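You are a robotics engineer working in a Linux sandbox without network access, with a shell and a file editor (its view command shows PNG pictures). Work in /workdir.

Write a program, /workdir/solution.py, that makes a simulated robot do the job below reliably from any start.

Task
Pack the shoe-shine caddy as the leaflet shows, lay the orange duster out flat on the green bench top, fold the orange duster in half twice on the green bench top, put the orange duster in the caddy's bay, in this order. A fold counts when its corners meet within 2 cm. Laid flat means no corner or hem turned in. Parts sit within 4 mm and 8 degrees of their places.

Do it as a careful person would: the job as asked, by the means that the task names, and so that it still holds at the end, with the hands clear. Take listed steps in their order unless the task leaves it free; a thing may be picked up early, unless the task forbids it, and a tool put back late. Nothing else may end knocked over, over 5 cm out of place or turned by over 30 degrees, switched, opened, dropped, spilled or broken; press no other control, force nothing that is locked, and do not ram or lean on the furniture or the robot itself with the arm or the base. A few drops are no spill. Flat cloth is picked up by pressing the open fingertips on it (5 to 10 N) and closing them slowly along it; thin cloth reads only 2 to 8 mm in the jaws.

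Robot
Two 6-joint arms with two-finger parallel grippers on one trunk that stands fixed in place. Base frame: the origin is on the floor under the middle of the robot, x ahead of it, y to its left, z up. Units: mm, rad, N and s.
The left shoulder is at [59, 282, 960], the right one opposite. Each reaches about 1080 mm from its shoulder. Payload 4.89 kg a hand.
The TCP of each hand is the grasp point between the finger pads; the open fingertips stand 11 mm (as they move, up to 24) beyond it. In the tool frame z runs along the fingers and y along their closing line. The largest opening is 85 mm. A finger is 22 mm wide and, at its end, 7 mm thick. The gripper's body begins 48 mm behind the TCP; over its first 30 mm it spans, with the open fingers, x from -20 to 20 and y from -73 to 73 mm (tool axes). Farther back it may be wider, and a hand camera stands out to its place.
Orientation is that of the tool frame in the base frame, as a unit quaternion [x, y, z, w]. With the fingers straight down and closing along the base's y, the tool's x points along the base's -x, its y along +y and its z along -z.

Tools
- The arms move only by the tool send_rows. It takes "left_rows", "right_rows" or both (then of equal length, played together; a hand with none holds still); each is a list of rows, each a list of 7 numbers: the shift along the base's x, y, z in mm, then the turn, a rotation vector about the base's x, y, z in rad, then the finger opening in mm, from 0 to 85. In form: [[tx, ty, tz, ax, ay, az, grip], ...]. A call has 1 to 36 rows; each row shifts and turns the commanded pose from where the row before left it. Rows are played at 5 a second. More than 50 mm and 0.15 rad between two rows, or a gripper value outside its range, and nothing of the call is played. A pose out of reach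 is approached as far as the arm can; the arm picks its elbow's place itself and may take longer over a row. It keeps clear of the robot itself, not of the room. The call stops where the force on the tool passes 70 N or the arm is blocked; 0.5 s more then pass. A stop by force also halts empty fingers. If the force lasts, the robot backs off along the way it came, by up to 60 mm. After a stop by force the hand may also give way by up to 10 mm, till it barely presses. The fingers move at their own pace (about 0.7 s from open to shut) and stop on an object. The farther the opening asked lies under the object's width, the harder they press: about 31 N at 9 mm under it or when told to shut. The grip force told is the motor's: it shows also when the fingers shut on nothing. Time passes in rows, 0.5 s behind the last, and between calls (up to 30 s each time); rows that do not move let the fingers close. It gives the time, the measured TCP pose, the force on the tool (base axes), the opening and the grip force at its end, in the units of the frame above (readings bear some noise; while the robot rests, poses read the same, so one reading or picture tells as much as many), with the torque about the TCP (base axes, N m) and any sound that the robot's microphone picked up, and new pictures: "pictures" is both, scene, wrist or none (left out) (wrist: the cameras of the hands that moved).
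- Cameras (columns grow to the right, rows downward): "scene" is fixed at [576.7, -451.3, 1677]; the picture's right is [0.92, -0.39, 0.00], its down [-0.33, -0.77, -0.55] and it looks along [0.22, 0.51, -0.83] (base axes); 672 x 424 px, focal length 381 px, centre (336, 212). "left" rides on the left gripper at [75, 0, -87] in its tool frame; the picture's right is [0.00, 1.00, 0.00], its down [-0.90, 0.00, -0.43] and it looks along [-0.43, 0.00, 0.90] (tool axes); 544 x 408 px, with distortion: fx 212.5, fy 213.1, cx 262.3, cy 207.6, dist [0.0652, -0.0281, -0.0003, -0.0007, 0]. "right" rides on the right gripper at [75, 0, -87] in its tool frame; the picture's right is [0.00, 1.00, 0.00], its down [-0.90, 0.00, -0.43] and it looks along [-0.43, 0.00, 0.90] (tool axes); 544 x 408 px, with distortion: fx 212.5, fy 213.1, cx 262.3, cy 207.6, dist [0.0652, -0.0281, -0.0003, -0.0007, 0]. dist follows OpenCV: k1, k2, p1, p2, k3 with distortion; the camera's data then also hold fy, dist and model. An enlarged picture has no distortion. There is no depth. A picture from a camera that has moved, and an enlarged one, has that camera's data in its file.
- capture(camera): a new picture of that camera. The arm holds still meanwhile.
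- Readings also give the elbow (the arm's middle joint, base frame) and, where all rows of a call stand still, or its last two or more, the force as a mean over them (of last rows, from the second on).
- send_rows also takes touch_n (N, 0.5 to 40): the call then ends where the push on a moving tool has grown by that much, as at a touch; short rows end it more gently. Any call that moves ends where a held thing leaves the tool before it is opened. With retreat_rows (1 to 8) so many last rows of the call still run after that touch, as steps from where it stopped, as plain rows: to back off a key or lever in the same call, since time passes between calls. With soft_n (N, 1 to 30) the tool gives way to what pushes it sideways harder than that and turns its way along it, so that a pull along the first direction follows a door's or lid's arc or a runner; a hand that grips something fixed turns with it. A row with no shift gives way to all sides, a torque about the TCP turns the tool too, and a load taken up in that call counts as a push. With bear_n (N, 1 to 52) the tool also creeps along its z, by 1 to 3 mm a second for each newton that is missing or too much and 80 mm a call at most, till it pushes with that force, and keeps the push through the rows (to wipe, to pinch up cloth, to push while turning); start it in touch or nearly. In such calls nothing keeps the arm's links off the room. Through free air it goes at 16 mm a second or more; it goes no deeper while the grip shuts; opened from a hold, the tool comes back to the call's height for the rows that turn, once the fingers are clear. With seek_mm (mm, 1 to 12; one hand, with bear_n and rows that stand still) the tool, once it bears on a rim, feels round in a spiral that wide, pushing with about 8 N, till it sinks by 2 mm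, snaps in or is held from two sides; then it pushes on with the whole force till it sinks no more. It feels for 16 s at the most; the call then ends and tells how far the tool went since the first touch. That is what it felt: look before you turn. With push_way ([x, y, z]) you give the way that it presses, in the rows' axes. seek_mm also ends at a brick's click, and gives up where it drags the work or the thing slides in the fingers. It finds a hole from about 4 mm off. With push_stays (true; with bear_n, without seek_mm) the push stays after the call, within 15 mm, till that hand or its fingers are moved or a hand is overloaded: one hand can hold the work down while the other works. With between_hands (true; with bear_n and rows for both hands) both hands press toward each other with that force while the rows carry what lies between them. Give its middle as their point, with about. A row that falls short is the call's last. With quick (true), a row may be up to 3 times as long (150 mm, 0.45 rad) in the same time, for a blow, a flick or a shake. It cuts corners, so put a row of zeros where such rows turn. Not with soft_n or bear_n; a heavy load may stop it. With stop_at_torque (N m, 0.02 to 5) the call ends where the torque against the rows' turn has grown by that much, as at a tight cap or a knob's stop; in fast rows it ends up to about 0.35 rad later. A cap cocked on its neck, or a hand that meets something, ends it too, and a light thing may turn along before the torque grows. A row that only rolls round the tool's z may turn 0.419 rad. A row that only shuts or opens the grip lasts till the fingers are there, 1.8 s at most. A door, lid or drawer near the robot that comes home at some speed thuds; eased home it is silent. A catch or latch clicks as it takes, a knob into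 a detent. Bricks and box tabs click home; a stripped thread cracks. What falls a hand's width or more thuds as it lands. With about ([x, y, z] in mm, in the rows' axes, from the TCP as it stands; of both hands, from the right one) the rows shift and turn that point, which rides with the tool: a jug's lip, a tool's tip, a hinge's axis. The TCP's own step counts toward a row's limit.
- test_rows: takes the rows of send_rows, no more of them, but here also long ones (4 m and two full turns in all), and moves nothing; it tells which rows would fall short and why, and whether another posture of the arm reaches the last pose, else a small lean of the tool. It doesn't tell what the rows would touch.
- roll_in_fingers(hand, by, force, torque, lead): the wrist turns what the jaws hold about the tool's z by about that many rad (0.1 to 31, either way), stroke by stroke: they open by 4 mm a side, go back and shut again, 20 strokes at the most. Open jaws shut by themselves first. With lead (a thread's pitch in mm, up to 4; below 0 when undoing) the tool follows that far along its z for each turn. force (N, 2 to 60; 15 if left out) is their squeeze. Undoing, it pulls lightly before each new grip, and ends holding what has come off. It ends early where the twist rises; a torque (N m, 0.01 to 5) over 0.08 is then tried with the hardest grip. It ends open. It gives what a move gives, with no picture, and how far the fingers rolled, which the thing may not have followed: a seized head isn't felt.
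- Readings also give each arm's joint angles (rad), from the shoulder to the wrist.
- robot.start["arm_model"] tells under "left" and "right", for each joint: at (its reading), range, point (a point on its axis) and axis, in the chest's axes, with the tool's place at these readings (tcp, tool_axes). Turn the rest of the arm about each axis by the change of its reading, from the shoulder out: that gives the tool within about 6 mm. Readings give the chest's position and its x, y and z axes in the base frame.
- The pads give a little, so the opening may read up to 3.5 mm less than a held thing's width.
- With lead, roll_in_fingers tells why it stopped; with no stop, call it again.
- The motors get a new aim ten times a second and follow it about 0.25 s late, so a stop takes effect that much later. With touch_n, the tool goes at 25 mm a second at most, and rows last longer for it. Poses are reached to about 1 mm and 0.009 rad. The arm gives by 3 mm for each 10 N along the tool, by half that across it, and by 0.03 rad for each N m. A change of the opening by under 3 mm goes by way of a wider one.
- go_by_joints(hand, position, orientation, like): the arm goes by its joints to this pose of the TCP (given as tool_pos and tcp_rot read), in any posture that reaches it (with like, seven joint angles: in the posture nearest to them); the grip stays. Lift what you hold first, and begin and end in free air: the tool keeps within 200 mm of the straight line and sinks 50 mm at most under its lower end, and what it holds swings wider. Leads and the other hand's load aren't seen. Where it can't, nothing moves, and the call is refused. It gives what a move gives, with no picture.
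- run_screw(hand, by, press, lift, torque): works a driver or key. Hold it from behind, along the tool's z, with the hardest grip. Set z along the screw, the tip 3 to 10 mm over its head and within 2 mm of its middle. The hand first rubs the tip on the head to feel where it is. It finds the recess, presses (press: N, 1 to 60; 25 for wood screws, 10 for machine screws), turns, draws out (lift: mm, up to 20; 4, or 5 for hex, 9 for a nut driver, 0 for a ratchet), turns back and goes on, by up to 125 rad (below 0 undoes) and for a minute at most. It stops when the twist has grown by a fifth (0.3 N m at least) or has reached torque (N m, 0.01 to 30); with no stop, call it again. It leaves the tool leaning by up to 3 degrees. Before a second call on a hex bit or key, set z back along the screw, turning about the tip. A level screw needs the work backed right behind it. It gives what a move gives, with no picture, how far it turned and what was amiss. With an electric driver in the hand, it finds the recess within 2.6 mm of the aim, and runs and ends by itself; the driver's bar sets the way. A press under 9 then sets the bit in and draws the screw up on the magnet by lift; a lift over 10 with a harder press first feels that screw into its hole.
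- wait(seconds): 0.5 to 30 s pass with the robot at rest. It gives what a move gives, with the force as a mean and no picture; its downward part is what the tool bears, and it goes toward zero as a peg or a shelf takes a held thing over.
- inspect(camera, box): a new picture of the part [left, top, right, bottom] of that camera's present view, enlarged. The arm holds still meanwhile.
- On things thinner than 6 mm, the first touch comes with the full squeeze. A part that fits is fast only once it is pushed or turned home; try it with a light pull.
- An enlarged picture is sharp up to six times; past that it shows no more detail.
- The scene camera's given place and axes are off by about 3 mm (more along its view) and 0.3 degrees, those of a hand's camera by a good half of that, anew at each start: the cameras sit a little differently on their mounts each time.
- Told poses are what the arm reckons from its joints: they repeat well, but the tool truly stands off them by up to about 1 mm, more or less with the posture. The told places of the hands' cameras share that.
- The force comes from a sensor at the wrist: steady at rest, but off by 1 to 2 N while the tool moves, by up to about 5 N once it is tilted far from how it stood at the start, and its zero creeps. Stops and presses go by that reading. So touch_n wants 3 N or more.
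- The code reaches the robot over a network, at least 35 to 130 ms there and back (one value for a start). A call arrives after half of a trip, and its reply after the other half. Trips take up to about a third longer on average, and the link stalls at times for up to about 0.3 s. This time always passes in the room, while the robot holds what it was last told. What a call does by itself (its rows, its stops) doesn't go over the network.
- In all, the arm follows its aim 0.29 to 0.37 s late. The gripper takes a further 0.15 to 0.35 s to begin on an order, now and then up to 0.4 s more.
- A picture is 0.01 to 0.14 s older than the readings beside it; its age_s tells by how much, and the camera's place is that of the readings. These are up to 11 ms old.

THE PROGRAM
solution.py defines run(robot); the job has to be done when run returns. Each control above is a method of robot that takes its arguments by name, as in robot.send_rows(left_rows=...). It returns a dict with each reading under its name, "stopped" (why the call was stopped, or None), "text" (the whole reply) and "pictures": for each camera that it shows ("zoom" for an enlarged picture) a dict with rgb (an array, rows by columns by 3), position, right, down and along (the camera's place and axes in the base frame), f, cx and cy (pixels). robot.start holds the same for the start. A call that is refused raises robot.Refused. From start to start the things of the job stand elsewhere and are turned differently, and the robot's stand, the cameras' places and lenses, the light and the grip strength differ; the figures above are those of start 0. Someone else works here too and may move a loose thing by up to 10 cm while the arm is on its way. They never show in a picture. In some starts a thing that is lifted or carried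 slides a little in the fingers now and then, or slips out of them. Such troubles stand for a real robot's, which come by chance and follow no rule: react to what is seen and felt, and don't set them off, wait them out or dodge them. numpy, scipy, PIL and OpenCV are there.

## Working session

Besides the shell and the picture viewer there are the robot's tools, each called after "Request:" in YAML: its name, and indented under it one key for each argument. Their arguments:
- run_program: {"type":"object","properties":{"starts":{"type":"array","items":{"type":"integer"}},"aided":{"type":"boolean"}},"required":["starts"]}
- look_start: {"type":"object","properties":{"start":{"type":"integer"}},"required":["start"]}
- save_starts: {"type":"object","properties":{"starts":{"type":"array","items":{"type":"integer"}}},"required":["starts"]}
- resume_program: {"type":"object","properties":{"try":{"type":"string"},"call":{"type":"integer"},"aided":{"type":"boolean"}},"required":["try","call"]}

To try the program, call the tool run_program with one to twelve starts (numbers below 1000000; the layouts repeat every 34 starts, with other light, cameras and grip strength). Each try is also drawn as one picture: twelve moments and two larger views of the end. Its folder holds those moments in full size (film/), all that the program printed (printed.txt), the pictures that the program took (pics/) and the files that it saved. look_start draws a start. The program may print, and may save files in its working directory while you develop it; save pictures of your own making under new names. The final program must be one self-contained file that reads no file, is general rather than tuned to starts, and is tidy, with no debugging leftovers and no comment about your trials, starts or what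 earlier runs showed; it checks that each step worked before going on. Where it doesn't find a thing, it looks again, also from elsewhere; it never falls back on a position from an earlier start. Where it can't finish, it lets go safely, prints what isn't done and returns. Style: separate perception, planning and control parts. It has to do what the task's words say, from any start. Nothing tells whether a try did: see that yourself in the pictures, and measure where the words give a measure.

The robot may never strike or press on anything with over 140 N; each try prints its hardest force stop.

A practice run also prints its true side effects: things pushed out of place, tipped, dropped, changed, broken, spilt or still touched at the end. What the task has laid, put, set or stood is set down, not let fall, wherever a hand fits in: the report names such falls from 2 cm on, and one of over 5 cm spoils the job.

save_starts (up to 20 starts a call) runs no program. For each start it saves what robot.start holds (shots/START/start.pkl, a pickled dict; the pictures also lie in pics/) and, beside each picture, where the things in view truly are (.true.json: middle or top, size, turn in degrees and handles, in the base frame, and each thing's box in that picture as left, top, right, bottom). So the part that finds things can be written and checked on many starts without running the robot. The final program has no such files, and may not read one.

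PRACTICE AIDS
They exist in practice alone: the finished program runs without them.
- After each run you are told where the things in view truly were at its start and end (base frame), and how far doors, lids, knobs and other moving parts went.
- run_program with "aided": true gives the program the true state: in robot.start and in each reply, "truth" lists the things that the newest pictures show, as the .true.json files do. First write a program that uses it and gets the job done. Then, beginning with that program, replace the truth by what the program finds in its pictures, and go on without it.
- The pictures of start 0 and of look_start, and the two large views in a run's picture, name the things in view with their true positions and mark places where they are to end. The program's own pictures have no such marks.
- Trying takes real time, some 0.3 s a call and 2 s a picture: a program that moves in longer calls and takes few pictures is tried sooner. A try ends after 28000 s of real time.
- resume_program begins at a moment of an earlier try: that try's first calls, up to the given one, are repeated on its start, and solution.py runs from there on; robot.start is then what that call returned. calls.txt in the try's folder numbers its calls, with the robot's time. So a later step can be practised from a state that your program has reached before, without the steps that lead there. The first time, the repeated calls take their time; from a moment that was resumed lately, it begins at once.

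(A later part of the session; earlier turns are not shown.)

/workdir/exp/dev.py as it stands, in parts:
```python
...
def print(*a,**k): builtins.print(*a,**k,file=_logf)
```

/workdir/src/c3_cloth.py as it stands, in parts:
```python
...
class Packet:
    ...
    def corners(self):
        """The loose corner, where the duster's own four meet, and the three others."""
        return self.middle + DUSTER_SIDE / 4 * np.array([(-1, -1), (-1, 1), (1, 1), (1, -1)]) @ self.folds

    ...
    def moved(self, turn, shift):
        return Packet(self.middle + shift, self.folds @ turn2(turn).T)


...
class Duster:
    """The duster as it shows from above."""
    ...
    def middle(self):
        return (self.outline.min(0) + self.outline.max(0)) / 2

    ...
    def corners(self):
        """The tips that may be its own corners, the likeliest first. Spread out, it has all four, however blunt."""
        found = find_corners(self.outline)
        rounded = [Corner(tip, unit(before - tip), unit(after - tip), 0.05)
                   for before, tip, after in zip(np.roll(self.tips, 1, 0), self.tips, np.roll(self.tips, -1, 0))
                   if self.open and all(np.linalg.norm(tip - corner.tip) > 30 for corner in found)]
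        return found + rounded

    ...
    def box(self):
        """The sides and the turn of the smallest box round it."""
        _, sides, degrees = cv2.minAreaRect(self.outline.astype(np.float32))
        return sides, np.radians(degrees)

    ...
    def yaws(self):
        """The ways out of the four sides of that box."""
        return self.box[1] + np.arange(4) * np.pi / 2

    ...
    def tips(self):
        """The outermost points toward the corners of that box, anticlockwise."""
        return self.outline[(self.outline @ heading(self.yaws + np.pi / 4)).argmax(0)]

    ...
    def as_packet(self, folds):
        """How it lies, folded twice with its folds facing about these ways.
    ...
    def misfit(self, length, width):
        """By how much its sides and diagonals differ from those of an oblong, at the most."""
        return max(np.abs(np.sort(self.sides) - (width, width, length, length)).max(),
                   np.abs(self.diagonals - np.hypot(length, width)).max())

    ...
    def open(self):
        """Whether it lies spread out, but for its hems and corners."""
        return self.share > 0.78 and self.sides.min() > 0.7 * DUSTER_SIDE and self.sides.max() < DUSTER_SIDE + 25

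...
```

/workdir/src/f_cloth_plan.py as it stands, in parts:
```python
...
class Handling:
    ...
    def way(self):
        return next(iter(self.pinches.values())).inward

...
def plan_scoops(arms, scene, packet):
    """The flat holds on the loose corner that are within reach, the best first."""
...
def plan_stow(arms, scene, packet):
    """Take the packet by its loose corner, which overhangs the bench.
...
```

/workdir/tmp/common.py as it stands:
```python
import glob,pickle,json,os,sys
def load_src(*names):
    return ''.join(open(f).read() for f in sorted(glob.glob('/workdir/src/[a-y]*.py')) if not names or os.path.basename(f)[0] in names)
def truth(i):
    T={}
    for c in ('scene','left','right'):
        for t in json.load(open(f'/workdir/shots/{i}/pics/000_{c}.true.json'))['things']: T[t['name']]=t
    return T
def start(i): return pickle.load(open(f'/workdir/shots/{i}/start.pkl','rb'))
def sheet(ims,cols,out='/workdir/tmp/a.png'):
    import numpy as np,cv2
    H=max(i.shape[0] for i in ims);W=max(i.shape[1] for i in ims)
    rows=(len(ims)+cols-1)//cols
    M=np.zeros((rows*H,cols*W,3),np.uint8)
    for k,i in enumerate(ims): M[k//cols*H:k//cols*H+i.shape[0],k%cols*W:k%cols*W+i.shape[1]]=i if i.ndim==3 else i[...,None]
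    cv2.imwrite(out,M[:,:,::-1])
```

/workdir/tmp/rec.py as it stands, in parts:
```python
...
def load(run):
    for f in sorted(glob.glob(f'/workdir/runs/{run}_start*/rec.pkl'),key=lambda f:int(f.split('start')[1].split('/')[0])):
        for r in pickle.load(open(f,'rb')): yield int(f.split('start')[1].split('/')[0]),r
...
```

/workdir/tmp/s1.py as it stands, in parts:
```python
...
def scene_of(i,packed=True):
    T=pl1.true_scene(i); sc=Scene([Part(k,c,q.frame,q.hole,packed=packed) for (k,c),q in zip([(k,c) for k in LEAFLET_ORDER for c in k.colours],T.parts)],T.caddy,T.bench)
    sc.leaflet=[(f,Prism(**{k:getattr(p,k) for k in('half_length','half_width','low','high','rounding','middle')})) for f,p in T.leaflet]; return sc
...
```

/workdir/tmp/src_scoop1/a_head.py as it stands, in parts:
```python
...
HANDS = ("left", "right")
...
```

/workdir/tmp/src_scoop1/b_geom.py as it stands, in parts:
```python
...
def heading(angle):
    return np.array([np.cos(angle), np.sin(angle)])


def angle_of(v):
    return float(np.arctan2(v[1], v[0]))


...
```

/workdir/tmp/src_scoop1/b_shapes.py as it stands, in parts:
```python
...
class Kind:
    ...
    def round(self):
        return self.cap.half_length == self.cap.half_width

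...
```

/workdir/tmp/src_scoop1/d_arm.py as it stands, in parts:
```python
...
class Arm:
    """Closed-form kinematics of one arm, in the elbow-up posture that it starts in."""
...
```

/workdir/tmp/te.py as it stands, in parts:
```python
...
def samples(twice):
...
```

View /workdir/tmp/a.png

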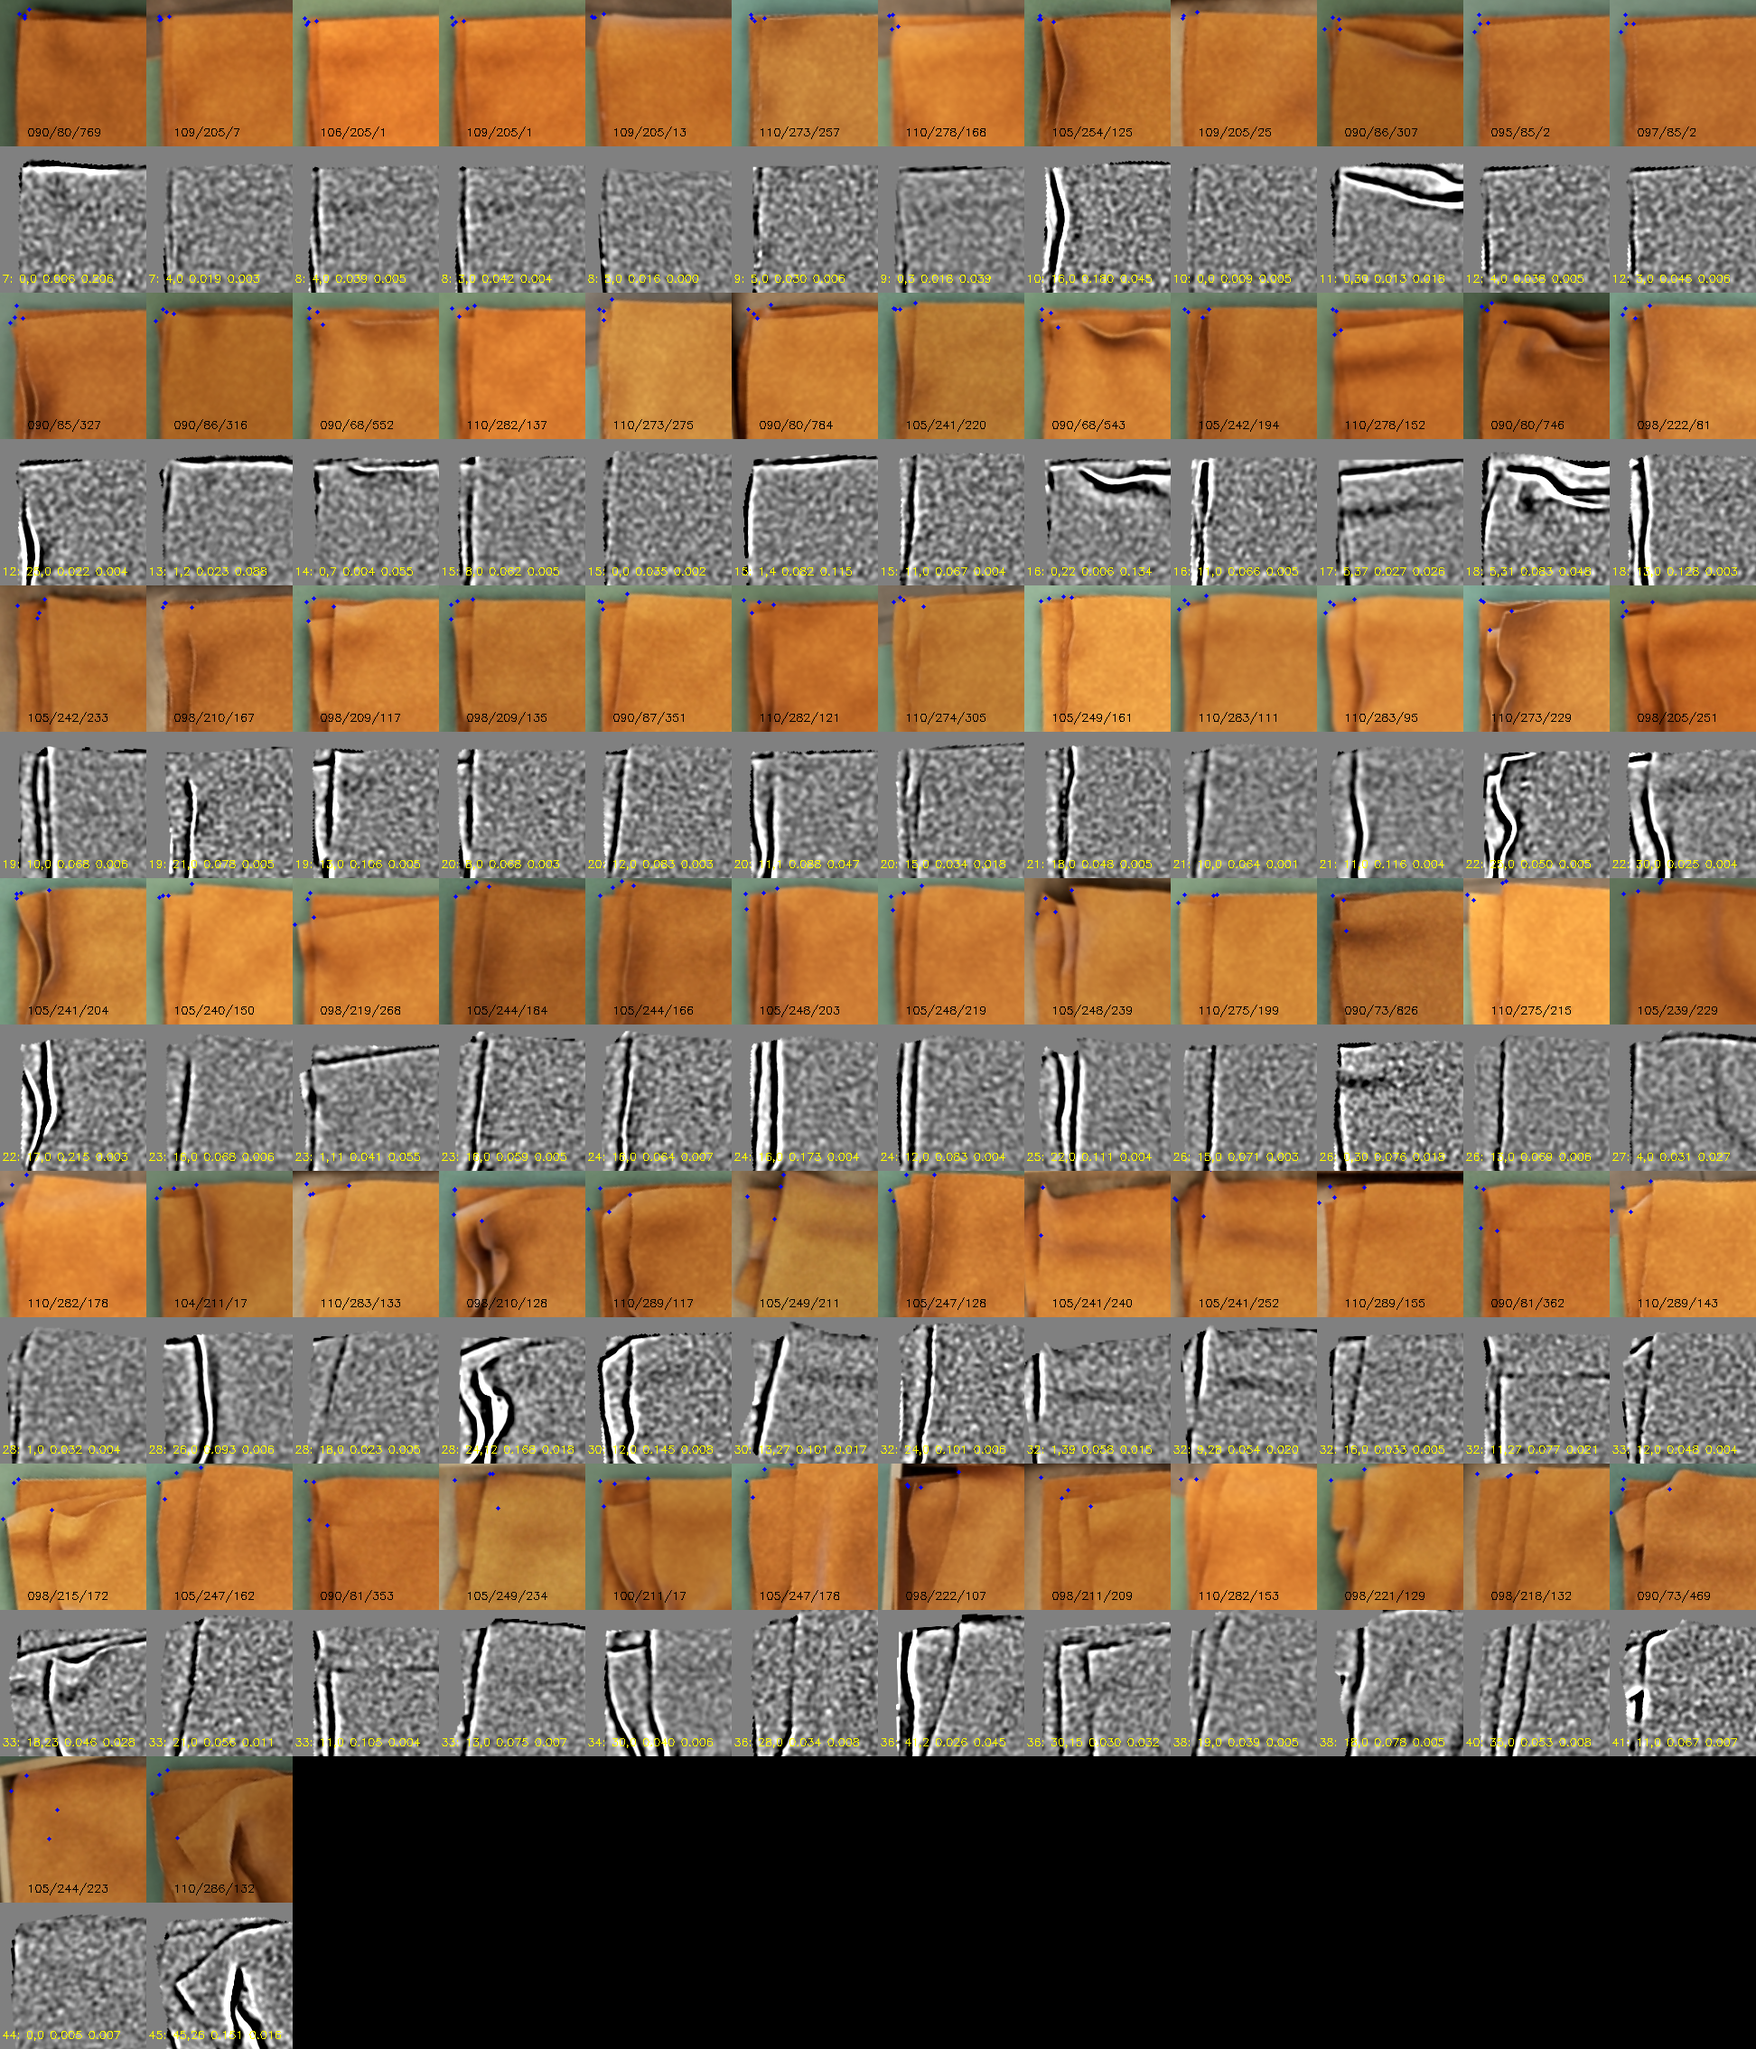

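```bash
cd /workdir/tmp; cat > te2.py <<'E'
from te import *
def feats(x,D,rel,i,S0=12,S1=56,thr=.02,at_=6):
    tip=D.tips[i]; ways=heading(D.yaws[[i,(i+1)%4]]).T
    near=x['o'][np.linalg.norm(x['o']-tip,axis=1)<45]; apex=(near@ways.T).max(0)@ways
    out=[]
    for a,b in (-ways,-ways[::-1]):
        s,d,m=np.meshgrid(np.arange(S0,S1,2.),np.arange(0,46.),np.arange(-.24,.25,.04),indexing='ij')
        P=apex+(s+0*d)[...,None]*a+(d+m*(s-at_))[...,None]*b
        st=-np.median(rel(P),axis=0).min(1)
        peaks=(st==ndimage.maximum_filter1d(st,7))&(st>thr)
        out.append(np.flatnonzero(peaks).max(initial=0))
    return out,np.linalg.norm(x['o']-apex,axis=1).min()
if __name__=='__main__':
  twice=sys.argv[1]=='2'; rows=[]
  for x,D,g,R,rel,G,i,a,b,tip in samples(twice):
    sp=np.linalg.norm(G[:,None,:2]-G[:,:2],axis=2).max(); s3=np.linalg.norm(G[:,None]-G,axis=2).max()
    rims,outw=None,None
    (ia,ib),notch=feats(x,D,rel,i); box=sorted(D.box[0])
    rows.append((sp,s3,ia,ib,notch,box[0],box[1],D.misfit(135 if twice else 270,135),x['bay'],f"{x['run']}/{x['n']}"))
  pickle.dump(rows,open(f'rows{sys.argv[1]}.pkl','wb'))
  for r in sorted(rows):
    if int(r[-1][:3])>=int(sys.argv[2]) and r[0]<60: print(f"{r[0]:.0f}/{r[1]:.0f} {r[2]},{r[3]} n{r[4]:.0f} {r[5]:.0f}x{r[6]:.0f} m{r[7]:.0f}{' B' if r[8] else ''}",end=' | ')
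E
python3 te2.py 2 89
```

```text
7/7 0,0 n7 134x140 m13 | 7/8 0,7 n4 139x140 m4 | 7/10 3,0 n6 140x143 m2 | 8/9 0,4 n2 139x141 m4 | 8/9 0,4 n2 139x141 m4 | 8/9 0,4 n3 139x141 m3 | 8/9 0,5 n2 139x141 m3 | 8/8 0,0 n8 136x140 m16 | 8/8 0,8 n7 134x139 m14 | 9/14 0,9 n4 138x142 m3 | 9/18 0,7 n2 137x142 m3 | 9/13 6,0 n5 140x140 m9 | 9/13 6,0 n6 141x142 m9 | 9/21 8,18 n11 139x141 m11 B | 10/16 0,14 n4 137x142 m4 | 10/18 0,7 n2 136x141 m3 | 10/11 0,0 n5 137x139 m17 B | 11/11 0,5 n4 139x141 m2 | 11/17 8,8 n6 140x143 m5 | 12/13 4,8 n4 138x143 m2 | 12/13 4,9 n4 138x143 m2 | 12/13 5,9 n4 138x143 m2 | 12/13 5,9 n4 138x143 m2 | 12/20 0,9 n3 138x140 m3 | 12/12 5,5 n4 139x142 m2 | 13/19 0,5 n4 139x141 m4 | 13/19 4,9 n6 140x143 m5 | 13/19 0,17 n11 133x141 m27 B | 14/18 5,4 n2 141x141 m2 | 15/24 0,13 n4 138x140 m5 | 15/18 0,9 n2 139x141 m1 | 15/15 0,7 n5 139x141 m3 | 15/26 0,0 n8 139x142 m5 | 15/26 0,7 n8 138x140 m6 | 15/16 8,4 n8 136x142 m11 B | 15/16 0,11 n5 139x140 m5 | 15/24 0,0 n4 139x141 m7 B | 16/16 0,21 n5 141x142 m1 | 16/20 11,7 n2 141x141 m2 | 16/16 42,4 n2 139x144 m3 | 16/20 0,12 n3 139x140 m2 | 17/17 38,3 n2 138x143 m3 | 17/17 45,1 n2 139x143 m3 | 17/21 0,12 n3 140x140 m1 | 18/20 32,26 n7 142x142 m4 | 18/18 0,13 n9 141x144 m3 | 18/26 0,10 n5 138x141 m3 | 19/22 0,21 n6 140x144 m6 B | 19/22 0,21 n6 139x142 m8 B | 19/21 0,16 n3 135x140 m9 B | 19/21 0,17 n3 137x142 m7 B | 19/19 0,20 n7 141x141 m5 | 19/20 0,15 n3 140x141 m3 | 20/22 0,16 n5 139x143 m6 | 20/20 0,11 n4 140x141 m2 | 20/20 0,21 n7 141x141 m5 | 20/21 0,16 n7 140x141 m3 | 20/21 0,24 n6 140x141 m5 | 20/23 4,16 n2 140x140 m2 | 20/22 0,16 n6 139x144 m7 | 20/23 5,18 n5 140x145 m7 | 21/21 0,16 n9 142x142 m4 | 21/21 0,21 n6 141x141 m5 | 21/21 9,12 n11 144x148 m17 B | 21/23 0,17 n5 139x143 m7 | 21/21 0,18 n9 142x142 m3 | 21/22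 0,19 n8 141x143 m3 | 21/21 0,14 n4 140x142 m3 | 22/42 0,30 n2 137x141 m3 | 22/22 0,18 n6 140x140 m7 B | 22/22 0,20 n7 140x142 m3 | 22/23 0,9 n4 142x143 m1 | 22/28 0,28 n5 138x141 m6 | 22/30 0,28 n6 140x143 m8 B | 23/23 0,20 n8 140x144 m2 | 23/23 16,7 n10 144x149 m10 | 23/23 16,14 n10 142x146 m8 | 23/23 0,18 n10 143x144 m7 | 23/24 0,19 n10 144x144 m7 | 23/26 0,7 n5 140x142 m7 | 24/25 0,18 n10 143x144 m6 | 24/32 0,25 n12 138x141 m13 B | 24/25 0,17 n7 140x142 m3 | 24/46 17,4 n2 136x142 m4 | 24/24 0,16 n8 140x143 m2 | 25/29 0,23 n6 142x145 m3 | 25/28 0,33 n13 141x144 m19 B | 25/26 0,28 n10 142x145 m4 | 26/31 0,22 n6 141x144 m3 | 26/26 34,3 n9 138x141 m12 | 26/27 31,7 n6 138x139 m10 | 26/33 16,20 n14 138x149 m20 B | 26/37 0,22 n13 140x145 m7 | 27/32 0,23 n6 141x145 m3 | 27/27 8,4 n9 143x144 m7 | 27/33 0,22 n6 141x144 m3 | 28/28 0,17 n15 140x150 m12 | 28/28 0,31 n15 138x152 m27 B | 28/29 0,39 n6 140x143 m3 | 28/33 16,6 n9 141x145 m6 | 28/28 0,24 n6 140x143 m18 B | 28/28 0,26 n5 142x146 m16 B | 28/43 10,24 n2 138x138 m4 | 29/29 7,43 n3 138x145 m7 | 30/31 4,25 n7 140x145 m4 | 30/36 0,27 n6 141x145 m3 | 30/31 0,24 n15 139x145 m21 B | 31/31 0,19 n19 140x148 m20 B | 32/33 0,23 n11 139x143 m9 | 32/34 0,24 n7 142x143 m6 | 32/38 0,17 n16 137x143 m16 B | 32/38 32,17 n16 138x143 m16 B | 32/38 41,18 n15 139x144 m17 B | 32/33 0,24 n11 141x146 m6 | 32/34 0,25 n7 139x146 m7 B | 32/34 0,28 n7 140x147 m5 B | 32/33 0,13 n5 141x157 m16 | 32/33 0,14 n5 143x159 m18 | 33/34 0,23 n8 142x142 m7 | 33/33 28,29 n8 140x149 m1 | 33/33 31,29 n8 138x146 m4 | 33/33 0,24 n11 141x146 m7 | 33/33 0,25 n12 142x146 m6 | 33/33 0,26 n12 144x148 m9 | 33/33 0,16 n9 139x144 m17 B | 33/33 5,17 n10 141x147 m14 B | 33/34 0,13 n5 141x157 m17 | 34/38 15,39 n6 142x144 m2 | 34/34 18,31 n3 143x151 m13 | 35/36 20,29 n6 138x146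 m4 | 36/36 0,31 n13 146x148 m13 | 36/38 12,42 n10 142x142 m15 B | 36/38 14,44 n10 143x146 m13 B | 36/37 18,23 n2 139x144 m13 B | 36/37 21,28 n3 142x145 m11 B | 37/38 0,0 n19 144x154 m7 | 38/38 0,25 n19 143x152 m5 | 38/39 0,26 n18 143x156 m14 | 38/39 13,13 n25 142x153 m25 | 38/39 13,16 n26 145x155 m24 | 40/40 0,35 n7 139x143 m16 B | 40/40 0,38 n7 141x145 m14 B | 41/41 0,20 n12 141x144 m5 | 44/51 0,0 n6 140x148 m19 B | 44/51 0,2 n8 142x149 m14 B | 44/44 0,23 n8 140x143 m4 | 45/45 13,0 n9 140x142 m9 | 47/47 13,42 n3 141x153 m20 B | 47/47 13,43 n3 142x155 m19 B | 47/47 25,38 n12 147x154 m16 B | 47/58 0,45 n2 138x139 m3 | 50/50 16,45 n12 142x151 m20 | 50/66 0,44 n9 139x141 m9 | 51/51 45,5 n3 140x158 m17 | 51/51 45,0 n3 141x157 m17 | 51/51 45,6 n3 143x159 m20 | 52/57 19,40 n14 144x153 m17 | 53/53 45,15 n4 141x158 m20 | 55/55 28,8 n4 143x156 m17 | 57/62 0,43 n5 144x156 m19 B | 59/59 31,41 n16 160x160 m11 | 
```

```bash
cd /workdir/tmp; python3 te2.py 1 98; echo; python3 - <<'E'
import rec,numpy as np
# signed gaps after fold 1, last look of each fold
rows=[]
for run in ('098','105','110'):
    R=list(rec.load(run))
    for (s,r),(s2,nx) in zip(R,R[1:]+[(None,None)]):
        if r['kind']=='fold1' and (s2!=s or nx['kind']!='fold1' or nx['after']['n']-r['after']['n']>45):
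            C=r['after']['C']; way=r['way']; left=np.array([-way[1],way[0]])
            pairs=min(([(0,1),(2,3)],[(0,3),(1,2)]),key=lambda ps:sum(np.linalg.norm(C[i]-C[j]) for i,j in ps)); o=[]
            for i,j in sorted(pairs,key=lambda p:-C[p[0],1]):
                v=(C[i]-C[j])*np.sign(C[i,2]-C[j,2]+1e-3); o+=[v[:2]@way,v[:2]@left,v[2]]
            if np.abs(o).max()<35: rows.append(o)
rows=np.array(rows); print(len(rows),np.median(rows,0).round(1),rows.std(0).round(1)); print(np.round(rows).astype(int).tolist())
E
```

```text
1/2 0,0 n3 138x279 m5 | 2/2 0,0 n2 137x279 m6 | 2/2 7,0 n1 137x278 m5 | 2/3 0,0 n7 138x280 m5 | 2/14 5,0 n1 138x277 m4 | 2/4 0,0 n2 137x278 m5 | 2/5 0,6 n2 137x278 m5 | 3/3 0,0 n1 137x279 m5 | 3/8 0,0 n4 141x279 m5 | 3/4 0,0 n3 137x278 m4 | 3/4 5,0 n3 137x278 m6 | 3/7 0,0 n2 141x278 m6 | 3/9 0,5 n7 140x279 m8 | 3/9 0,12 n6 139x279 m6 | 3/9 5,0 n6 139x278 m6 | 3/18 8,0 n3 139x281 m9 | 4/5 14,0 n4 141x279 m5 | 4/12 10,0 n2 141x281 m8 | 4/14 0,11 n2 141x281 m8 | 4/4 0,11 n5 138x279 m6 | 4/4 0,8 n6 138x282 m7 | 4/7 0,0 n2 140x279 m7 | 4/9 0,0 n4 137x279 m6 | 4/9 4,0 n3 139x279 m6 | 4/10 0,0 n4 138x279 m6 | 4/17 8,0 n4 137x279 m7 | 4/7 0,0 n3 138x280 m7 | 4/5 8,0 n4 139x280 m7 | 4/11 0,0 n3 136x277 m6 | 4/11 0,0 n4 137x279 m5 | 4/12 0,7 n3 138x280 m7 | 5/5 17,0 n5 138x281 m7 | 5/9 12,0 n2 138x278 m4 | 5/12 0,0 n4 139x282 m8 | 5/5 0,5 n3 138x281 m8 | 5/5 0,5 n3 138x281 m8 | 5/5 0,5 n3 138x281 m8 | 5/5 0,5 n3 138x281 m7 | 5/5 0,5 n3 138x281 m8 | 5/5 0,6 n3 138x281 m8 | 5/5 0,6 n3 138x281 m8 | 5/7 0,0 n4 139x278 m6 | 6/6 8,4 n2 138x279 m5 | 6/7 0,37 n10 128x286 m21 | 6/13 0,0 n4 138x281 m9 | 6/12 0,0 n2 138x279 m6 | 6/6 9,0 n6 137x281 m7 | 6/6 0,6 n5 138x279 m6 | 6/8 18,0 n3 138x282 m8 | 7/8 7,7 n4 140x285 m13 | 7/7 0,0 n4 138x280 m7 | 7/7 0,13 n4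 138x279 m6 | 7/8 5,6 n5 138x284 m11 | 7/8 7,6 n5 140x284 m12 | 7/7 12,0 n4 138x282 m9 | 8/10 4,0 n2 137x280 m9 | 8/8 0,20 n7 137x280 m9 | 8/8 0,13 n6 148x287 m12 | 8/8 0,0 n5 142x283 m9 | 8/14 0,10 n2 138x282 m8 | 8/17 0,13 n4 138x277 m6 | 8/17 0,15 n4 138x277 m4 | 9/9 0,0 n5 138x281 m9 | 9/9 0,12 n2 137x278 m5 | 9/9 0,3 n4 137x279 m10 | 9/9 0,0 n4 138x280 m7 | 9/9 6,0 n5 139x282 m8 | 9/12 0,14 n4 138x280 m5 | 9/9 8,0 n7 138x281 m7 | 9/9 9,0 n7 137x281 m7 | 9/9 5,0 n5 138x280 m7 | 9/17 0,17 n6 138x280 m7 | 10/10 0,10 n7 137x279 m10 | 10/10 0,0 n7 139x278 m8 | 10/10 3,5 n2 140x279 m7 | 10/15 9,0 n2 138x280 m7 | 10/20 12,5 n6 140x286 m14 | 11/11 10,0 n4 138x282 m7 | 11/18 0,18 n6 139x280 m8 | 11/20 11,0 n2 138x280 m7 | 11/22 0,0 n1 137x279 m7 | 11/14 5,0 n3 138x281 m7 | 11/14 5,0 n3 138x281 m8 | 11/14 5,0 n3 138x281 m8 | 11/14 5,0 n3 138x281 m8 | 11/14 5,0 n3 138x281 m8 | 11/14 5,0 n3 138x281 m8 | 11/14 5,0 n3 138x281 m8 | 11/12 29,12 n2 141x278 m6 | 11/16 9,0 n2 138x280 m7 | 12/15 20,0 n5 128x286 m21 | 12/15 0,14 n8 144x291 m18 | 12/15 0,14 n9 143x290 m16 | 12/19 0,0 n4 138x278 m4 | 12/24 13,0 n5 138x277 m6 | 12/12 12,0 n6 216x284 m23 | 12/18 7,10 n2 139x278 m8 | 12/22 0,0 n10 136x277 m6 | 12/12 0,21 n10 139x286 m14 | 12/23 0,17 n7 138x280 m7 | 13/18 10,0 n4 139x279 m6 | 13/14 0,16 n2 137x279 m5 | 13/14 3,16 n2 137x278 m4 | 14/14 0,23 n2 137x279 m5 | 14/17 19,0 n4 140x279 m8 | 14/14 0,14 n10 140x287 m12 | 14/15 0,0 n3 135x281 m20 | 15/20 0,0 n5 139x279 m6 | 15/23 0,0 n6 140x286 m14 | 15/21 0,8 n6 123x276 m27 | 15/21 0,10 n7 124x279 m28 | 16/20 0,10 n7 139x281 m9 | 16/21 0,17 n5 122x285 m17 | 17/21 12,9 n7 142x283 m9 | 17/18 16,0 n3 144x291 m18 | 17/18 17,0 n3 143x290 m16 | 18/25 12,7 n9 140x287 m12 | 19/19 0,0 n3 153x294 m13 | 19/19 0,0 n4 153x292 m13 | 20/21 9,0 n2 139x280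 m8 | 21/22 13,24 n2 137x278 m6 | 21/23 0,20 n5 147x288 m16 | 21/23 0,20 n5 148x290 m17 | 21/26 2,0 n9 139x280 m7 | 22/22 27,0 n8 140x285 m13 | 22/29 45,43 n4 127x286 m16 | 22/23 26,0 n8 140x284 m12 | 23/23 28,0 n9 138x284 m11 | 23/23 2,15 n16 121x298 m19 | 26/26 24,0 n1 147x288 m16 | 26/26 25,0 n1 148x290 m17 | 27/27 30,7 n3 138x279 m6 | 31/31 0,3 n3 151x288 m17 | 33/40 14,0 n7 139x286 m14 | 36/36 0,5 n17 138x295 m11 | 36/36 45,0 n5 127x286 m16 | 37/37 0,3 n14 142x286 m9 | 38/38 3,0 n3 151x288 m17 | 38/38 0,6 n19 130x301 m12 | 40/49 0,0 n6 138x282 m9 | 41/41 0,0 n5 130x301 m12 | 41/41 0,2 n4 135x281 m20 | 44/45 0,0 n24 148x287 m12 | 45/45 0,0 n2 138x295 m11 | 47/55 42,0 n5 137x282 m25 | 47/47 0,4 n8 155x282 m19 | 49/49 0,1 n2 121x298 m19 | 51/54 8,0 n13 153x294 m13 | 51/54 10,0 n13 153x292 m13 | 54/54 0,0 n3 142x286 m9 | 
38 [-0.3  2.   5.5 -2.3 -0.7  7. ] [9.6 6.6 5.3 8.1 7.5 6.1]
[[-5, 3, 3, 0, -1, 2], [-11, 3, 12, -3, 3, 11], [7, 6, 1, 5, -2, 11], [0, 6, 11, -7, 2, 2], [-3, 2, 11, 2, 3, 14], [-4, 10, 9, 5, 0, 2], [33, 13, 4, 13, -14, 19], [-4, -2, 8, -3, 0, 8], [3, 3, 10, -11, 5, 18], [-1, 4, 8, -1, 2, 1], [-2, 2, 18, -14, 6, 12], [-3, 0, 8, -5, 0, 4], [-4, 0, 10, -4, -13, 3], [-1, 2, 2, -9, 1, 8], [-2, 7, 7, 5, -6, 1], [-21, -5, 5, -6, -4, 3], [-4, -2, 16, -7, -8, 19], [1, -2, 3, -1, -8, 2], [-3, -8, 0, -4, 4, 12], [2, -1, 3, -7, 1, 18], [13, 10, 13, -1, 8, 2], [26, -1, 1, 21, -2, 10], [-11, 2, 2, -1, 4, 1], [-2, -4, 6, -4, 8, 2], [2, 3, 3, -1, -3, 8], [9, 9, 10, -18, 25, 11], [2, 0, 14, -6, -5, 15], [11, 15, 17, -8, 11, 1], [-3, -4, 1, 17, -13, 15], [-5, -4, 0, 3, -8, 1], [15, -23, 1, -2, 6, 1], [0, 2, 1, -1, -2, 4], [17, -1, 5, 10, -6, 10], [2, -3, 2, -8, -11, 3], [0, 10, 2, 3, -3, 6], [-4, 3, 7, -12, 0, 15], [4, 8, 3, 5, -9, 3], [6, 9, 17, -14, -6, 17]]
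```

```bash
cd /workdir/tmp; cat s1.py | head -40; cat eg2.py; cat > nw.py <<'E'
from s1 import *
for run,n,lay in (('110_start273',275,1),('110_start278',168,6),('110_start274',292,2),('110_start282',147,10)):
    S={x[0]:x for x in pickle.load(open(f'/workdir/runs/{run}/seen.pkl','rb'))}; D=Duster(S[n][1]); sc=scene_of(lay); arms={h:Arm(start(lay),h) for h in HANDS}
    pk=D.as_packet(np.array([[1.,0],[0,-1.]]))
    print(run,'bench',sc.bench,'mid',pk.middle.round(),'yaw',round(angle_of(pk.folds[0]),2),'tip',pk.corners[0].round(),len(list(plan_scoops(arms,sc,pk))),bool(plan_stow(arms,sc,pk)))
    for turn in (-.2,0,.2):
      for dx in (0,-10,-20):
        print(turn,dx,' '.join('S' if plan_stow(arms,sc,p) else 's' if any(plan_scoops(arms,sc,p)) else '.' for p in (pk.moved(turn,(dx,dy)) for dy in range(-40,121,20))))
E
time python3 nw.py
```

```text
from common import *
import time,pl1
exec(load_src())
np.set_printoptions(precision=2,suppress=True,linewidth=200)
def scene_of(i,packed=True):
    T=pl1.true_scene(i); sc=Scene([Part(k,c,q.frame,q.hole,packed=packed) for (k,c),q in zip([(k,c) for k in LEAFLET_ORDER for c in k.colours],T.parts)],T.caddy,T.bench)
    sc.leaflet=[(f,Prism(**{k:getattr(p,k) for k in('half_length','half_width','low','high','rounding','middle')})) for f,p in T.leaflet]; return sc
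def rect(c,yaw,a,b):
    r=Prism(a/2,b/2,0,0).rim(0)[:,:2]; r=np.linspace(r,np.roll(r,-1,0),200,endpoint=False).transpose(1,0,2).reshape(-1,2); return Duster(c+r@turn2(yaw).T,True)
if __name__=='__main__':
  for i in map(int,sys.argv[1:]):
    sc=scene_of(i); s=start(i); arms={h:Arm(s,h) for h in HANDS}; t0=time.time()
    d={**truth(i),**truth(i+34)}['orange duster']; site=next(find_sites(arms,sc,np.array(d['centre'][:2])),None); t1=time.time()
    out=f"{i} {(sc.bench+BENCH_SIZE/2).astype(int)} site {site.middle-sc.caddy[:2,3]} {site.yaw}"
    h=plan_fold(arms,sc,rect(site.middle,site.yaw,270,270),0)
    if h:
        w=h.pinches['left'].inward; out+=f" f1 way {w} cost {h.cost:.1f}"; c=site.middle+w*67
        h=plan_fold(arms,sc,rect(c,angle_of(w),138,270),1)
    if h:
        (hand,p),=h.pinches.items(); out+=f" f2 {hand} {p.inward} {h.cost:.1f}"; c=c+p.inward*67
        h=plan_stow(arms,sc,rect(c,angle_of(w),138,138),-p.inward)
    if h: out+=f" stow {list(h.grips)} {h.cost:.1f}"
    print(out,f'{t1-t0:.0f}s {time.time()-t1:.0f}s',flush=True)
from s1 import *
for i in map(int,sys.argv[1:]):
    sc=scene_of(i); s=start(i); arms={h:Arm(s,h) for h in HANDS}; print(i,sc.bench)
    for lead in (-0.25,0,.25,.5,.78):
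        out=f'{lead:5}'
        for y in range(500,800,30):
            pk=Packet(np.zeros(2),np.array([heading(lead),-left_of(heading(lead))])); pk=pk.moved(0,np.array([sc.bench[0]-42,y])-pk.corners[0])
            S=list(plan_scoops(arms,sc,pk)); k=S and plan_stow(arms,sc,pk)
            out+=f" {y}:{len(S)}"+(f"t{k[1][-1].yaw-k[0].yaw:4.1f}" if k else '     ')
        print(out,flush=True)
110_start273 bench [ 275. -695.] mid [316. 508.] yaw 0.28 tip [233. 554.] 0 False
-0.2 0 . S S S S S S S S
-0.2 -10 . S S S S S S S S
-0.2 -20 . . S S S S S S S
0 0 . . . S S S S S S
0 -10 . . . S S S S S S
0 -20 . . . S S S S S S
0.2 0 . . . . . S S S S
0.2 -10 . . . . . S S S S
0.2 -20 . . . . . S S S S
110_start278 bench [ 225. -545.] mid [266. 541.] yaw 0.09 tip [193. 603.] 4 True
-0.2 0 . . . . . . . . .
-0.2 -10 S S S S S S S S S
-0.2 -20 S S S S S S S S S
0 0 . S S S S S S S S
0 -10 . S S S S S S S S
0 -20 . S S S S S S S S
0.2 0 . . S S S S S S S
0.2 -10 . . S S S S S S S
0.2 -20 . . . S S S S S S
110_start274 bench [ 575. -595.] mid [632. 524.] yaw 0.13 tip [556. 582.] 0 False
-0.2 0 . . . . . . . . .
-0.2 -10 . . . . . . . . .
-0.2 -20 S S S S S S S S S
0 0 . . . . . . . . .
0 -10 . . . S S S S S S
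0 -20 S S S S S S S S S
0.2 0 . . . . . . . . .
0.2 -10 S S S S S S S S S
0.2 -20 S S S S S S S S S
110_start282 bench [ 475. -595.] mid [527. 553.] yaw -0.18 tip [472. 631.] 0 False
-0.2 0 . . . . . . . . .
-0.2 -10 . . . . . . . . .
-0.2 -20 S S S S S S S S S
0 0 . . . . . . . . .
0 -10 . . . . . . . . .
0 -20 S S S S S S S S S
0.2 0 . . . . . . . . .
0.2 -10 S S S S S S S S S
0.2 -20 S S S S S S S S S
real	0m41.829s
user	0m41.674s
sys	0m0.068s
```

```bash
cd /workdir; sed -n 1,150p src/c1_see.py; grep -n "def on_bench" -A8 src/c2_things.py
```

```text
# ======================================================================================
# Perception: colours and outlines
# ======================================================================================

EDGE_CONTRAST = 0.035


class Sight(View):
    """A view in which each pixel is weighed against the known colours."""

    @cached_property
    def tones(self):
        """Each pixel in the measures of COLOURS."""
        rgb = cv2.GaussianBlur(self.rgb.astype(np.float32), (0, 0), 0.7)
        red, green, blue = np.moveaxis(rgb, -1, 0)
        bench = (green > 1.1 * red) & (green > 1.06 * blue) & (green > 35)
        base = np.median(rgb[bench], 0) if bench.mean() > 0.01 else np.array([100.0, 125.0, 97.0])
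        logs = np.log(rgb + 8) - np.log(base + 8)
        return np.dstack([logs.mean(2), logs[..., 0] - logs[..., 1], logs[..., 2] - logs[..., 1]]
                         ).astype(np.float32)

    @cached_property
    def likeness(self):
        """For each known colour, how surely each pixel is of it, from 0 to 1."""
        odds = {name: np.exp(-0.5 * colour_misfit(self.tones, name)) for name in COLOURS}
        total = sum(odds.values()) + 1e-3
        return {name: (odd / total).astype(np.float32) for name, odd in odds.items()}


def colour_misfit(tones, name):
    """How ill tones fit a colour that shade may darken and gloss may take part of the way to cream."""
    matt = np.float32(COLOURS[name])
    slack = 0.07 + 0.11 * np.hypot(*matt[1:])
    misfits = []
    for gloss in (0.0,) if name in ("wood", "cream", "orange") else (0.0, 0.25, 0.5):
        light, red, blue = np.moveaxis(tones - matt - gloss * (np.float32(COLOURS["cream"]) - matt), -1, 0)
        misfits.append((light / np.where(light < 0, 0.45, 0.3)) ** 2
                       + (red ** 2 + blue ** 2) / slack ** 2 + 2 * gloss)
    return np.minimum.reduce(misfits)


def colour_map(sights, points, colour):
    """How surely the points are of a colour in every sight that shows them; NaN where none does."""
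    maps = [np.where(sight.shows(points), sight.sample(sight.likeness[colour], points), np.nan)
            for sight in sights]
    return np.fmin.reduce(maps)


def top_map(sights, points, colour):
    """How surely the points lie on something of a colour. Gloss only adds light, so the colour is
    judged in the sight that shows each point darkest."""
    lights = np.array([np.where(sight.shows(points), sight.sample(sight.tones[..., 0], points), np.inf)
                       for sight in sights])
    colours = np.array([colour_map([sight], points, colour) for sight in sights])
    bare = np.fmax.reduce([colour_map([sight], points, "green") for sight in sights])
    return (1 - bare) * np.take_along_axis(colours, lights.argmin(0)[None], 0)[0]


def search_shape(shown, grid, shape, yaws, allowed=True):
    """Where a flat shape best fills a colour map and its surroundings don't: score, place, yaw."""
    reach = int((np.hypot(shape.half_length, shape.half_width) + 6 * grid.step) / grid.step)
    offsets = (np.stack(np.indices((2 * reach + 1,) * 2), -1) - reach) * grid.step
    seen, shown = np.isfinite(shown).astype(np.float32), np.nan_to_num(shown).astype(np.float32)

    def mean_over(kernel):
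        kernel = (kernel / kernel.sum()).astype(np.float32)
        total, share = (cv2.filter2D(image, -1, kernel, borderType=cv2.BORDER_CONSTANT)
                        for image in (shown, seen))
        return total / np.maximum(share, 0.7)

    best = (-1.0, None, 0.0)
    for yaw in yaws:
        beyond = shape.side_distance(offsets @ turn2(yaw)) / grid.step
        score = np.where(allowed, mean_over(beyond < -0.5) - mean_over((beyond > 1) & (beyond < 5)), -1.0)
        cell = np.unravel_index(score.argmax(), score.shape)
        if score[cell] > best[0]:
            best = (float(score[cell]), grid.place(cell), yaw)
    return best


def line_points(view, frame, corners, hidden):
    """Points along the convex outline of some corners, and its outward normals in the picture."""
    pixels = view.project(out_of(frame, corners))
    hull = cv2.convexHull(pixels.astype(np.float32), returnPoints=False)[:, 0]
    ends = np.roll(hull, -1)
    sides = pixels[ends] - pixels[hull]
    lengths = np.linalg.norm(sides, axis=1)
    run = np.r_[0, np.cumsum(lengths)]
    marks = np.arange(0.5, run[-1], max(4.0, run[-1] / 160))
    side = np.searchsorted(run, marks) - 1
    share = ((marks - run[side]) / lengths[side])[:, None]
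    points = corners[hull[side]] * (1 - share) + corners[ends[side]] * share
    normals = sides[side, ::-1] * [1, -1] / lengths[side, None]
    shown = view.shows(out_of(frame, points), hidden)
    return points[shown], normals[shown]


def outline_points(view, frame, pieces, hidden, rims=()):
    """What the view should show of a thing's outlines: those of its pieces and of some flat rims."""
    lines = [line_points(view, frame, rim, hidden) for rim in rims]
    hidden = hidden.copy()
    eye = into(frame, view.origin)
    for piece in sorted(pieces, key=lambda piece: piece.distance(eye)):
        lines.append(line_points(view, frame, piece.corners, hidden))
        view.cover(hidden, out_of(frame, piece.corners))
    return [np.vstack(column) for column in zip(*lines)]


def nearest_edges(view, places, normals, reach):
    """The pixels where the colour changes most, up to reach mm along each normal; mm a pixel; and whether
    that change is an edge's."""
    scale = np.maximum((places - view.origin) @ view.axes[2], 1.0) / view.focal[0]
    steps = np.linspace(-1, 1, 41)
    probes = steps * (reach / scale + 1.0)[:, None]
    pixels = (view.project(places)[:, None] + probes[..., None] * normals[:, None]).astype(np.float32)
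    roots = cv2.GaussianBlur(np.sqrt(view.rgb.astype(np.float32) + 8), (0, 0), 0.9)
    change = np.gradient(cv2.remap(roots, pixels[..., 0], pixels[..., 1], cv2.INTER_CUBIC), axis=1)
    change = ndimage.gaussian_filter1d(change, 1.5, axis=1)
    strength = np.abs(change.mean(2)) + 3 * change.std(2)
    best = (strength * (1 - 0.5 * steps ** 2)).argmax(1)
    return pixels[np.arange(len(best)), best], scale, strength.max(1) > EDGE_CONTRAST


def fit_outlines(views, frame_for, spread, pieces, rims=(), reaches=(4.0, 2.5, 1.5, 1.5)):
    """Fit a thing's outlines to the views. frame_for(values, view) is its frame for some values,
    which are expected within spread of zero. Gives the values and the share of outline found."""
    values, spread = np.zeros(len(spread)), np.array(spread, float)
    for reach in reaches:
        found = []
        for view in views:
            frame = frame_for(values, view)
            points, normals = outline_points(view, frame, pieces, view.hidden, rims)
            if len(points):
                found.append((view, points, normals, *nearest_edges(view, out_of(frame, points), normals, reach)))
        if sum(len(one[1]) for one in found) < 15:
            return values, 0.0

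        def gaps(values):
            return np.concatenate([np.sum((view.project(out_of(frame_for(values, view), points)) - pixels)
                                          * normals, 1) * scale for view, points, normals, pixels, scale, _ in found])

        def misfits(values):
            gap = gaps(values) / (0.3 * reach)
            return np.r_[0.5 * np.sign(gap) * np.sqrt(np.log1p(gap ** 2)), values / spread]

        values = optimize.least_squares(misfits, values, x_scale=spread, max_nfev=20).x
    scales, clear = (np.concatenate([one[column] for one in found]) for column in (4, 5))
    return values, float(np.mean(clear & (np.abs(gaps(values)) < np.maximum(scales, 0.8))))
45:    def on_bench(self, xy, margin=0.0):
46-        return np.all((xy > self.bench + margin) & (xy < self.bench + BENCH_SIZE - margin), -1)
47-
48-    def floor_at(self, xy):
49-        """The height of what a thing would rest on there: the bay's floor, the block with the holes or the bench."""
50-        point = into(self.caddy, at(xy, 0))
51-        return BENCH_Z + sum(piece.high for piece in (BAY, HOLE_BLOCK) if piece.side_distance(point) < 0)
52-
53-    def side_of(self, xy):
```

```bash
cd /workdir; sed -n 1,125p src/c2_things.py
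```

```text
# ======================================================================================
# Perception: the bench, the caddy, the leaflet and the parts
# ======================================================================================

@dataclass(eq=False)
class Part:
    kind: Kind
    colour: str
    frame: np.ndarray = None  # None while it is not known where the part is
    hole: tuple = None
    last: np.ndarray = None  # where it was when it was lost from sight
    relayed: bool = False
    packed: bool = False

    @property
    def name(self):
        return f"{self.colour} {self.kind.name}"

    def lose(self, near):
        self.frame, self.last = None, np.array(near[:2])


@dataclass
class Scene:
    """What is known of the things on the bench."""
    parts: list
    caddy: np.ndarray = None
    bench: np.ndarray = None  # its front right corner
    leaflet: list = field(default_factory=list)

    @property
    def loose(self):
        return [part for part in self.parts if not part.packed]

    @property
    def packed(self):
        return [part for part in self.parts if part.packed]

    @property
    def missing(self):
        return {part for part in self.loose if part.frame is None}

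    def on_bench(self, xy, margin=0.0):
        return np.all((xy > self.bench + margin) & (xy < self.bench + BENCH_SIZE - margin), -1)

    def floor_at(self, xy):
        """The height of what a thing would rest on there: the bay's floor, the block with the holes or the bench."""
        point = into(self.caddy, at(xy, 0))
        return BENCH_Z + sum(piece.high for piece in (BAY, HOLE_BLOCK) if piece.side_distance(point) < 0)

    def side_of(self, xy):
        """1 to the caddy's left, -1 to its right, 0 in line with it."""
        y = into(self.caddy, at(xy, 0))[1]
        return np.sign(y) * (abs(y) > BAY_BLOCK.half_width)

    def seat(self, part):
        """The frame of a part that sits in its hole."""
        return self.caddy @ frame_at(at(part.hole, CADDY_FLOOR), np.pi / 2)

    def frame_of(self, part):
        return self.seat(part) if part.packed else part.frame

    def is_seated(self, part, frame):
        off = np.linalg.inv(self.seat(part)) @ frame
        askew = 0.0 if part.kind.round else abs(wrap(yaw_of(off), np.pi))
        return np.linalg.norm(out_of(off, part.kind.middle) - part.kind.middle) < 4.5 and max(tilt_of(off), askew) < 0.1

    def things(self, but=None):
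        """What stands on the bench, as frames with prisms."""
        things = list(self.leaflet)
        if self.caddy is not None:
            things += [(self.caddy, piece) for piece in (HOLE_BLOCK, BAY, *BAY_WALLS)]
        for part in self.parts:
            if part is not but and self.frame_of(part) is not None:
                things += [(self.frame_of(part), piece) for piece in part.kind.bulk]
        return things

    def room(self):
        """The bench, the walls and the shelf; till the bench is found, as near as they can be."""
        if self.bench is None:
            return [(frame_at(BENCH_Z * UP), BENCH_TOP), (frame_at((FAR, -495, BENCH_Z)), WALL_SHELF)]
        return [(frame_at(at(self.bench, BENCH_Z)), piece) for piece in (BENCH_TOP, WALL_SHELF, *WALLS)]


def large_patches(mask, share=1.0):
    """The largest patch of a mask, and those that have such a share of its size."""
    labels, _ = ndimage.label(mask)
    sizes = np.bincount(labels[mask], minlength=1)
    return mask & (sizes[labels] >= share * sizes.max())


def green_area(sights, grid):
    """The part of the bench that the sights show, with all that stands on it."""
    maps = [colour_map([sight], grid.points(BENCH_Z), "green") for sight in sights]
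    green = large_patches(ndimage.binary_opening(np.fmax.reduce(maps) > 0.6, iterations=2), 0.1)
    area = np.zeros(grid.shape, np.uint8)
    if green.any():
        cv2.fillConvexPoly(area, cv2.convexHull(np.argwhere(green)[:, ::-1].astype(np.int32)), 1)
    return area > 0


def find_bench(sights):
    """The bench's front right corner."""
    grid = Grid((100, -1000), (1500, 1100), 4.0)
    cells = np.argwhere(green_area(sights, grid))
    return grid.place(np.percentile(cells, 0.3, axis=0)) if len(cells) else None


def find_caddy(sight, scene):
    """The caddy's frame and the share of its outlines that the sight bears out."""
    grid = Grid((100, -800), (1400, 900), 5.0)
    wood, green = (colour_map([sight], grid.points(BENCH_Z + CADDY_TOP), colour) for colour in ("wood", "green"))
    whole = Prism(185, 120, 0, 0)
    score, xy, yaw = search_shape(wood - green, grid, whole, np.arange(0, np.pi, np.pi / 36), green_area([sight], grid))
    if score < 0.85:
        return None, 0.0
    frames = [frame_at(at(xy, BENCH_Z), wrap(yaw + turn)) for turn in (0, np.pi)]
    return fit_caddy(sight, replace(scene, caddy=max(frames, key=partial(dots_shown, sight))), (12.0, 8.0, 5.0, 3.0))


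def dots_shown(sight, caddy):
    """How much of the tins' and pots' holes is dark, if the caddy stands so."""
    floors = np.array([Prism.disc(7, 0, 0, hole).rim(CADDY_FLOOR) for hole in (*TIN.holes, *POT.holes)])
```

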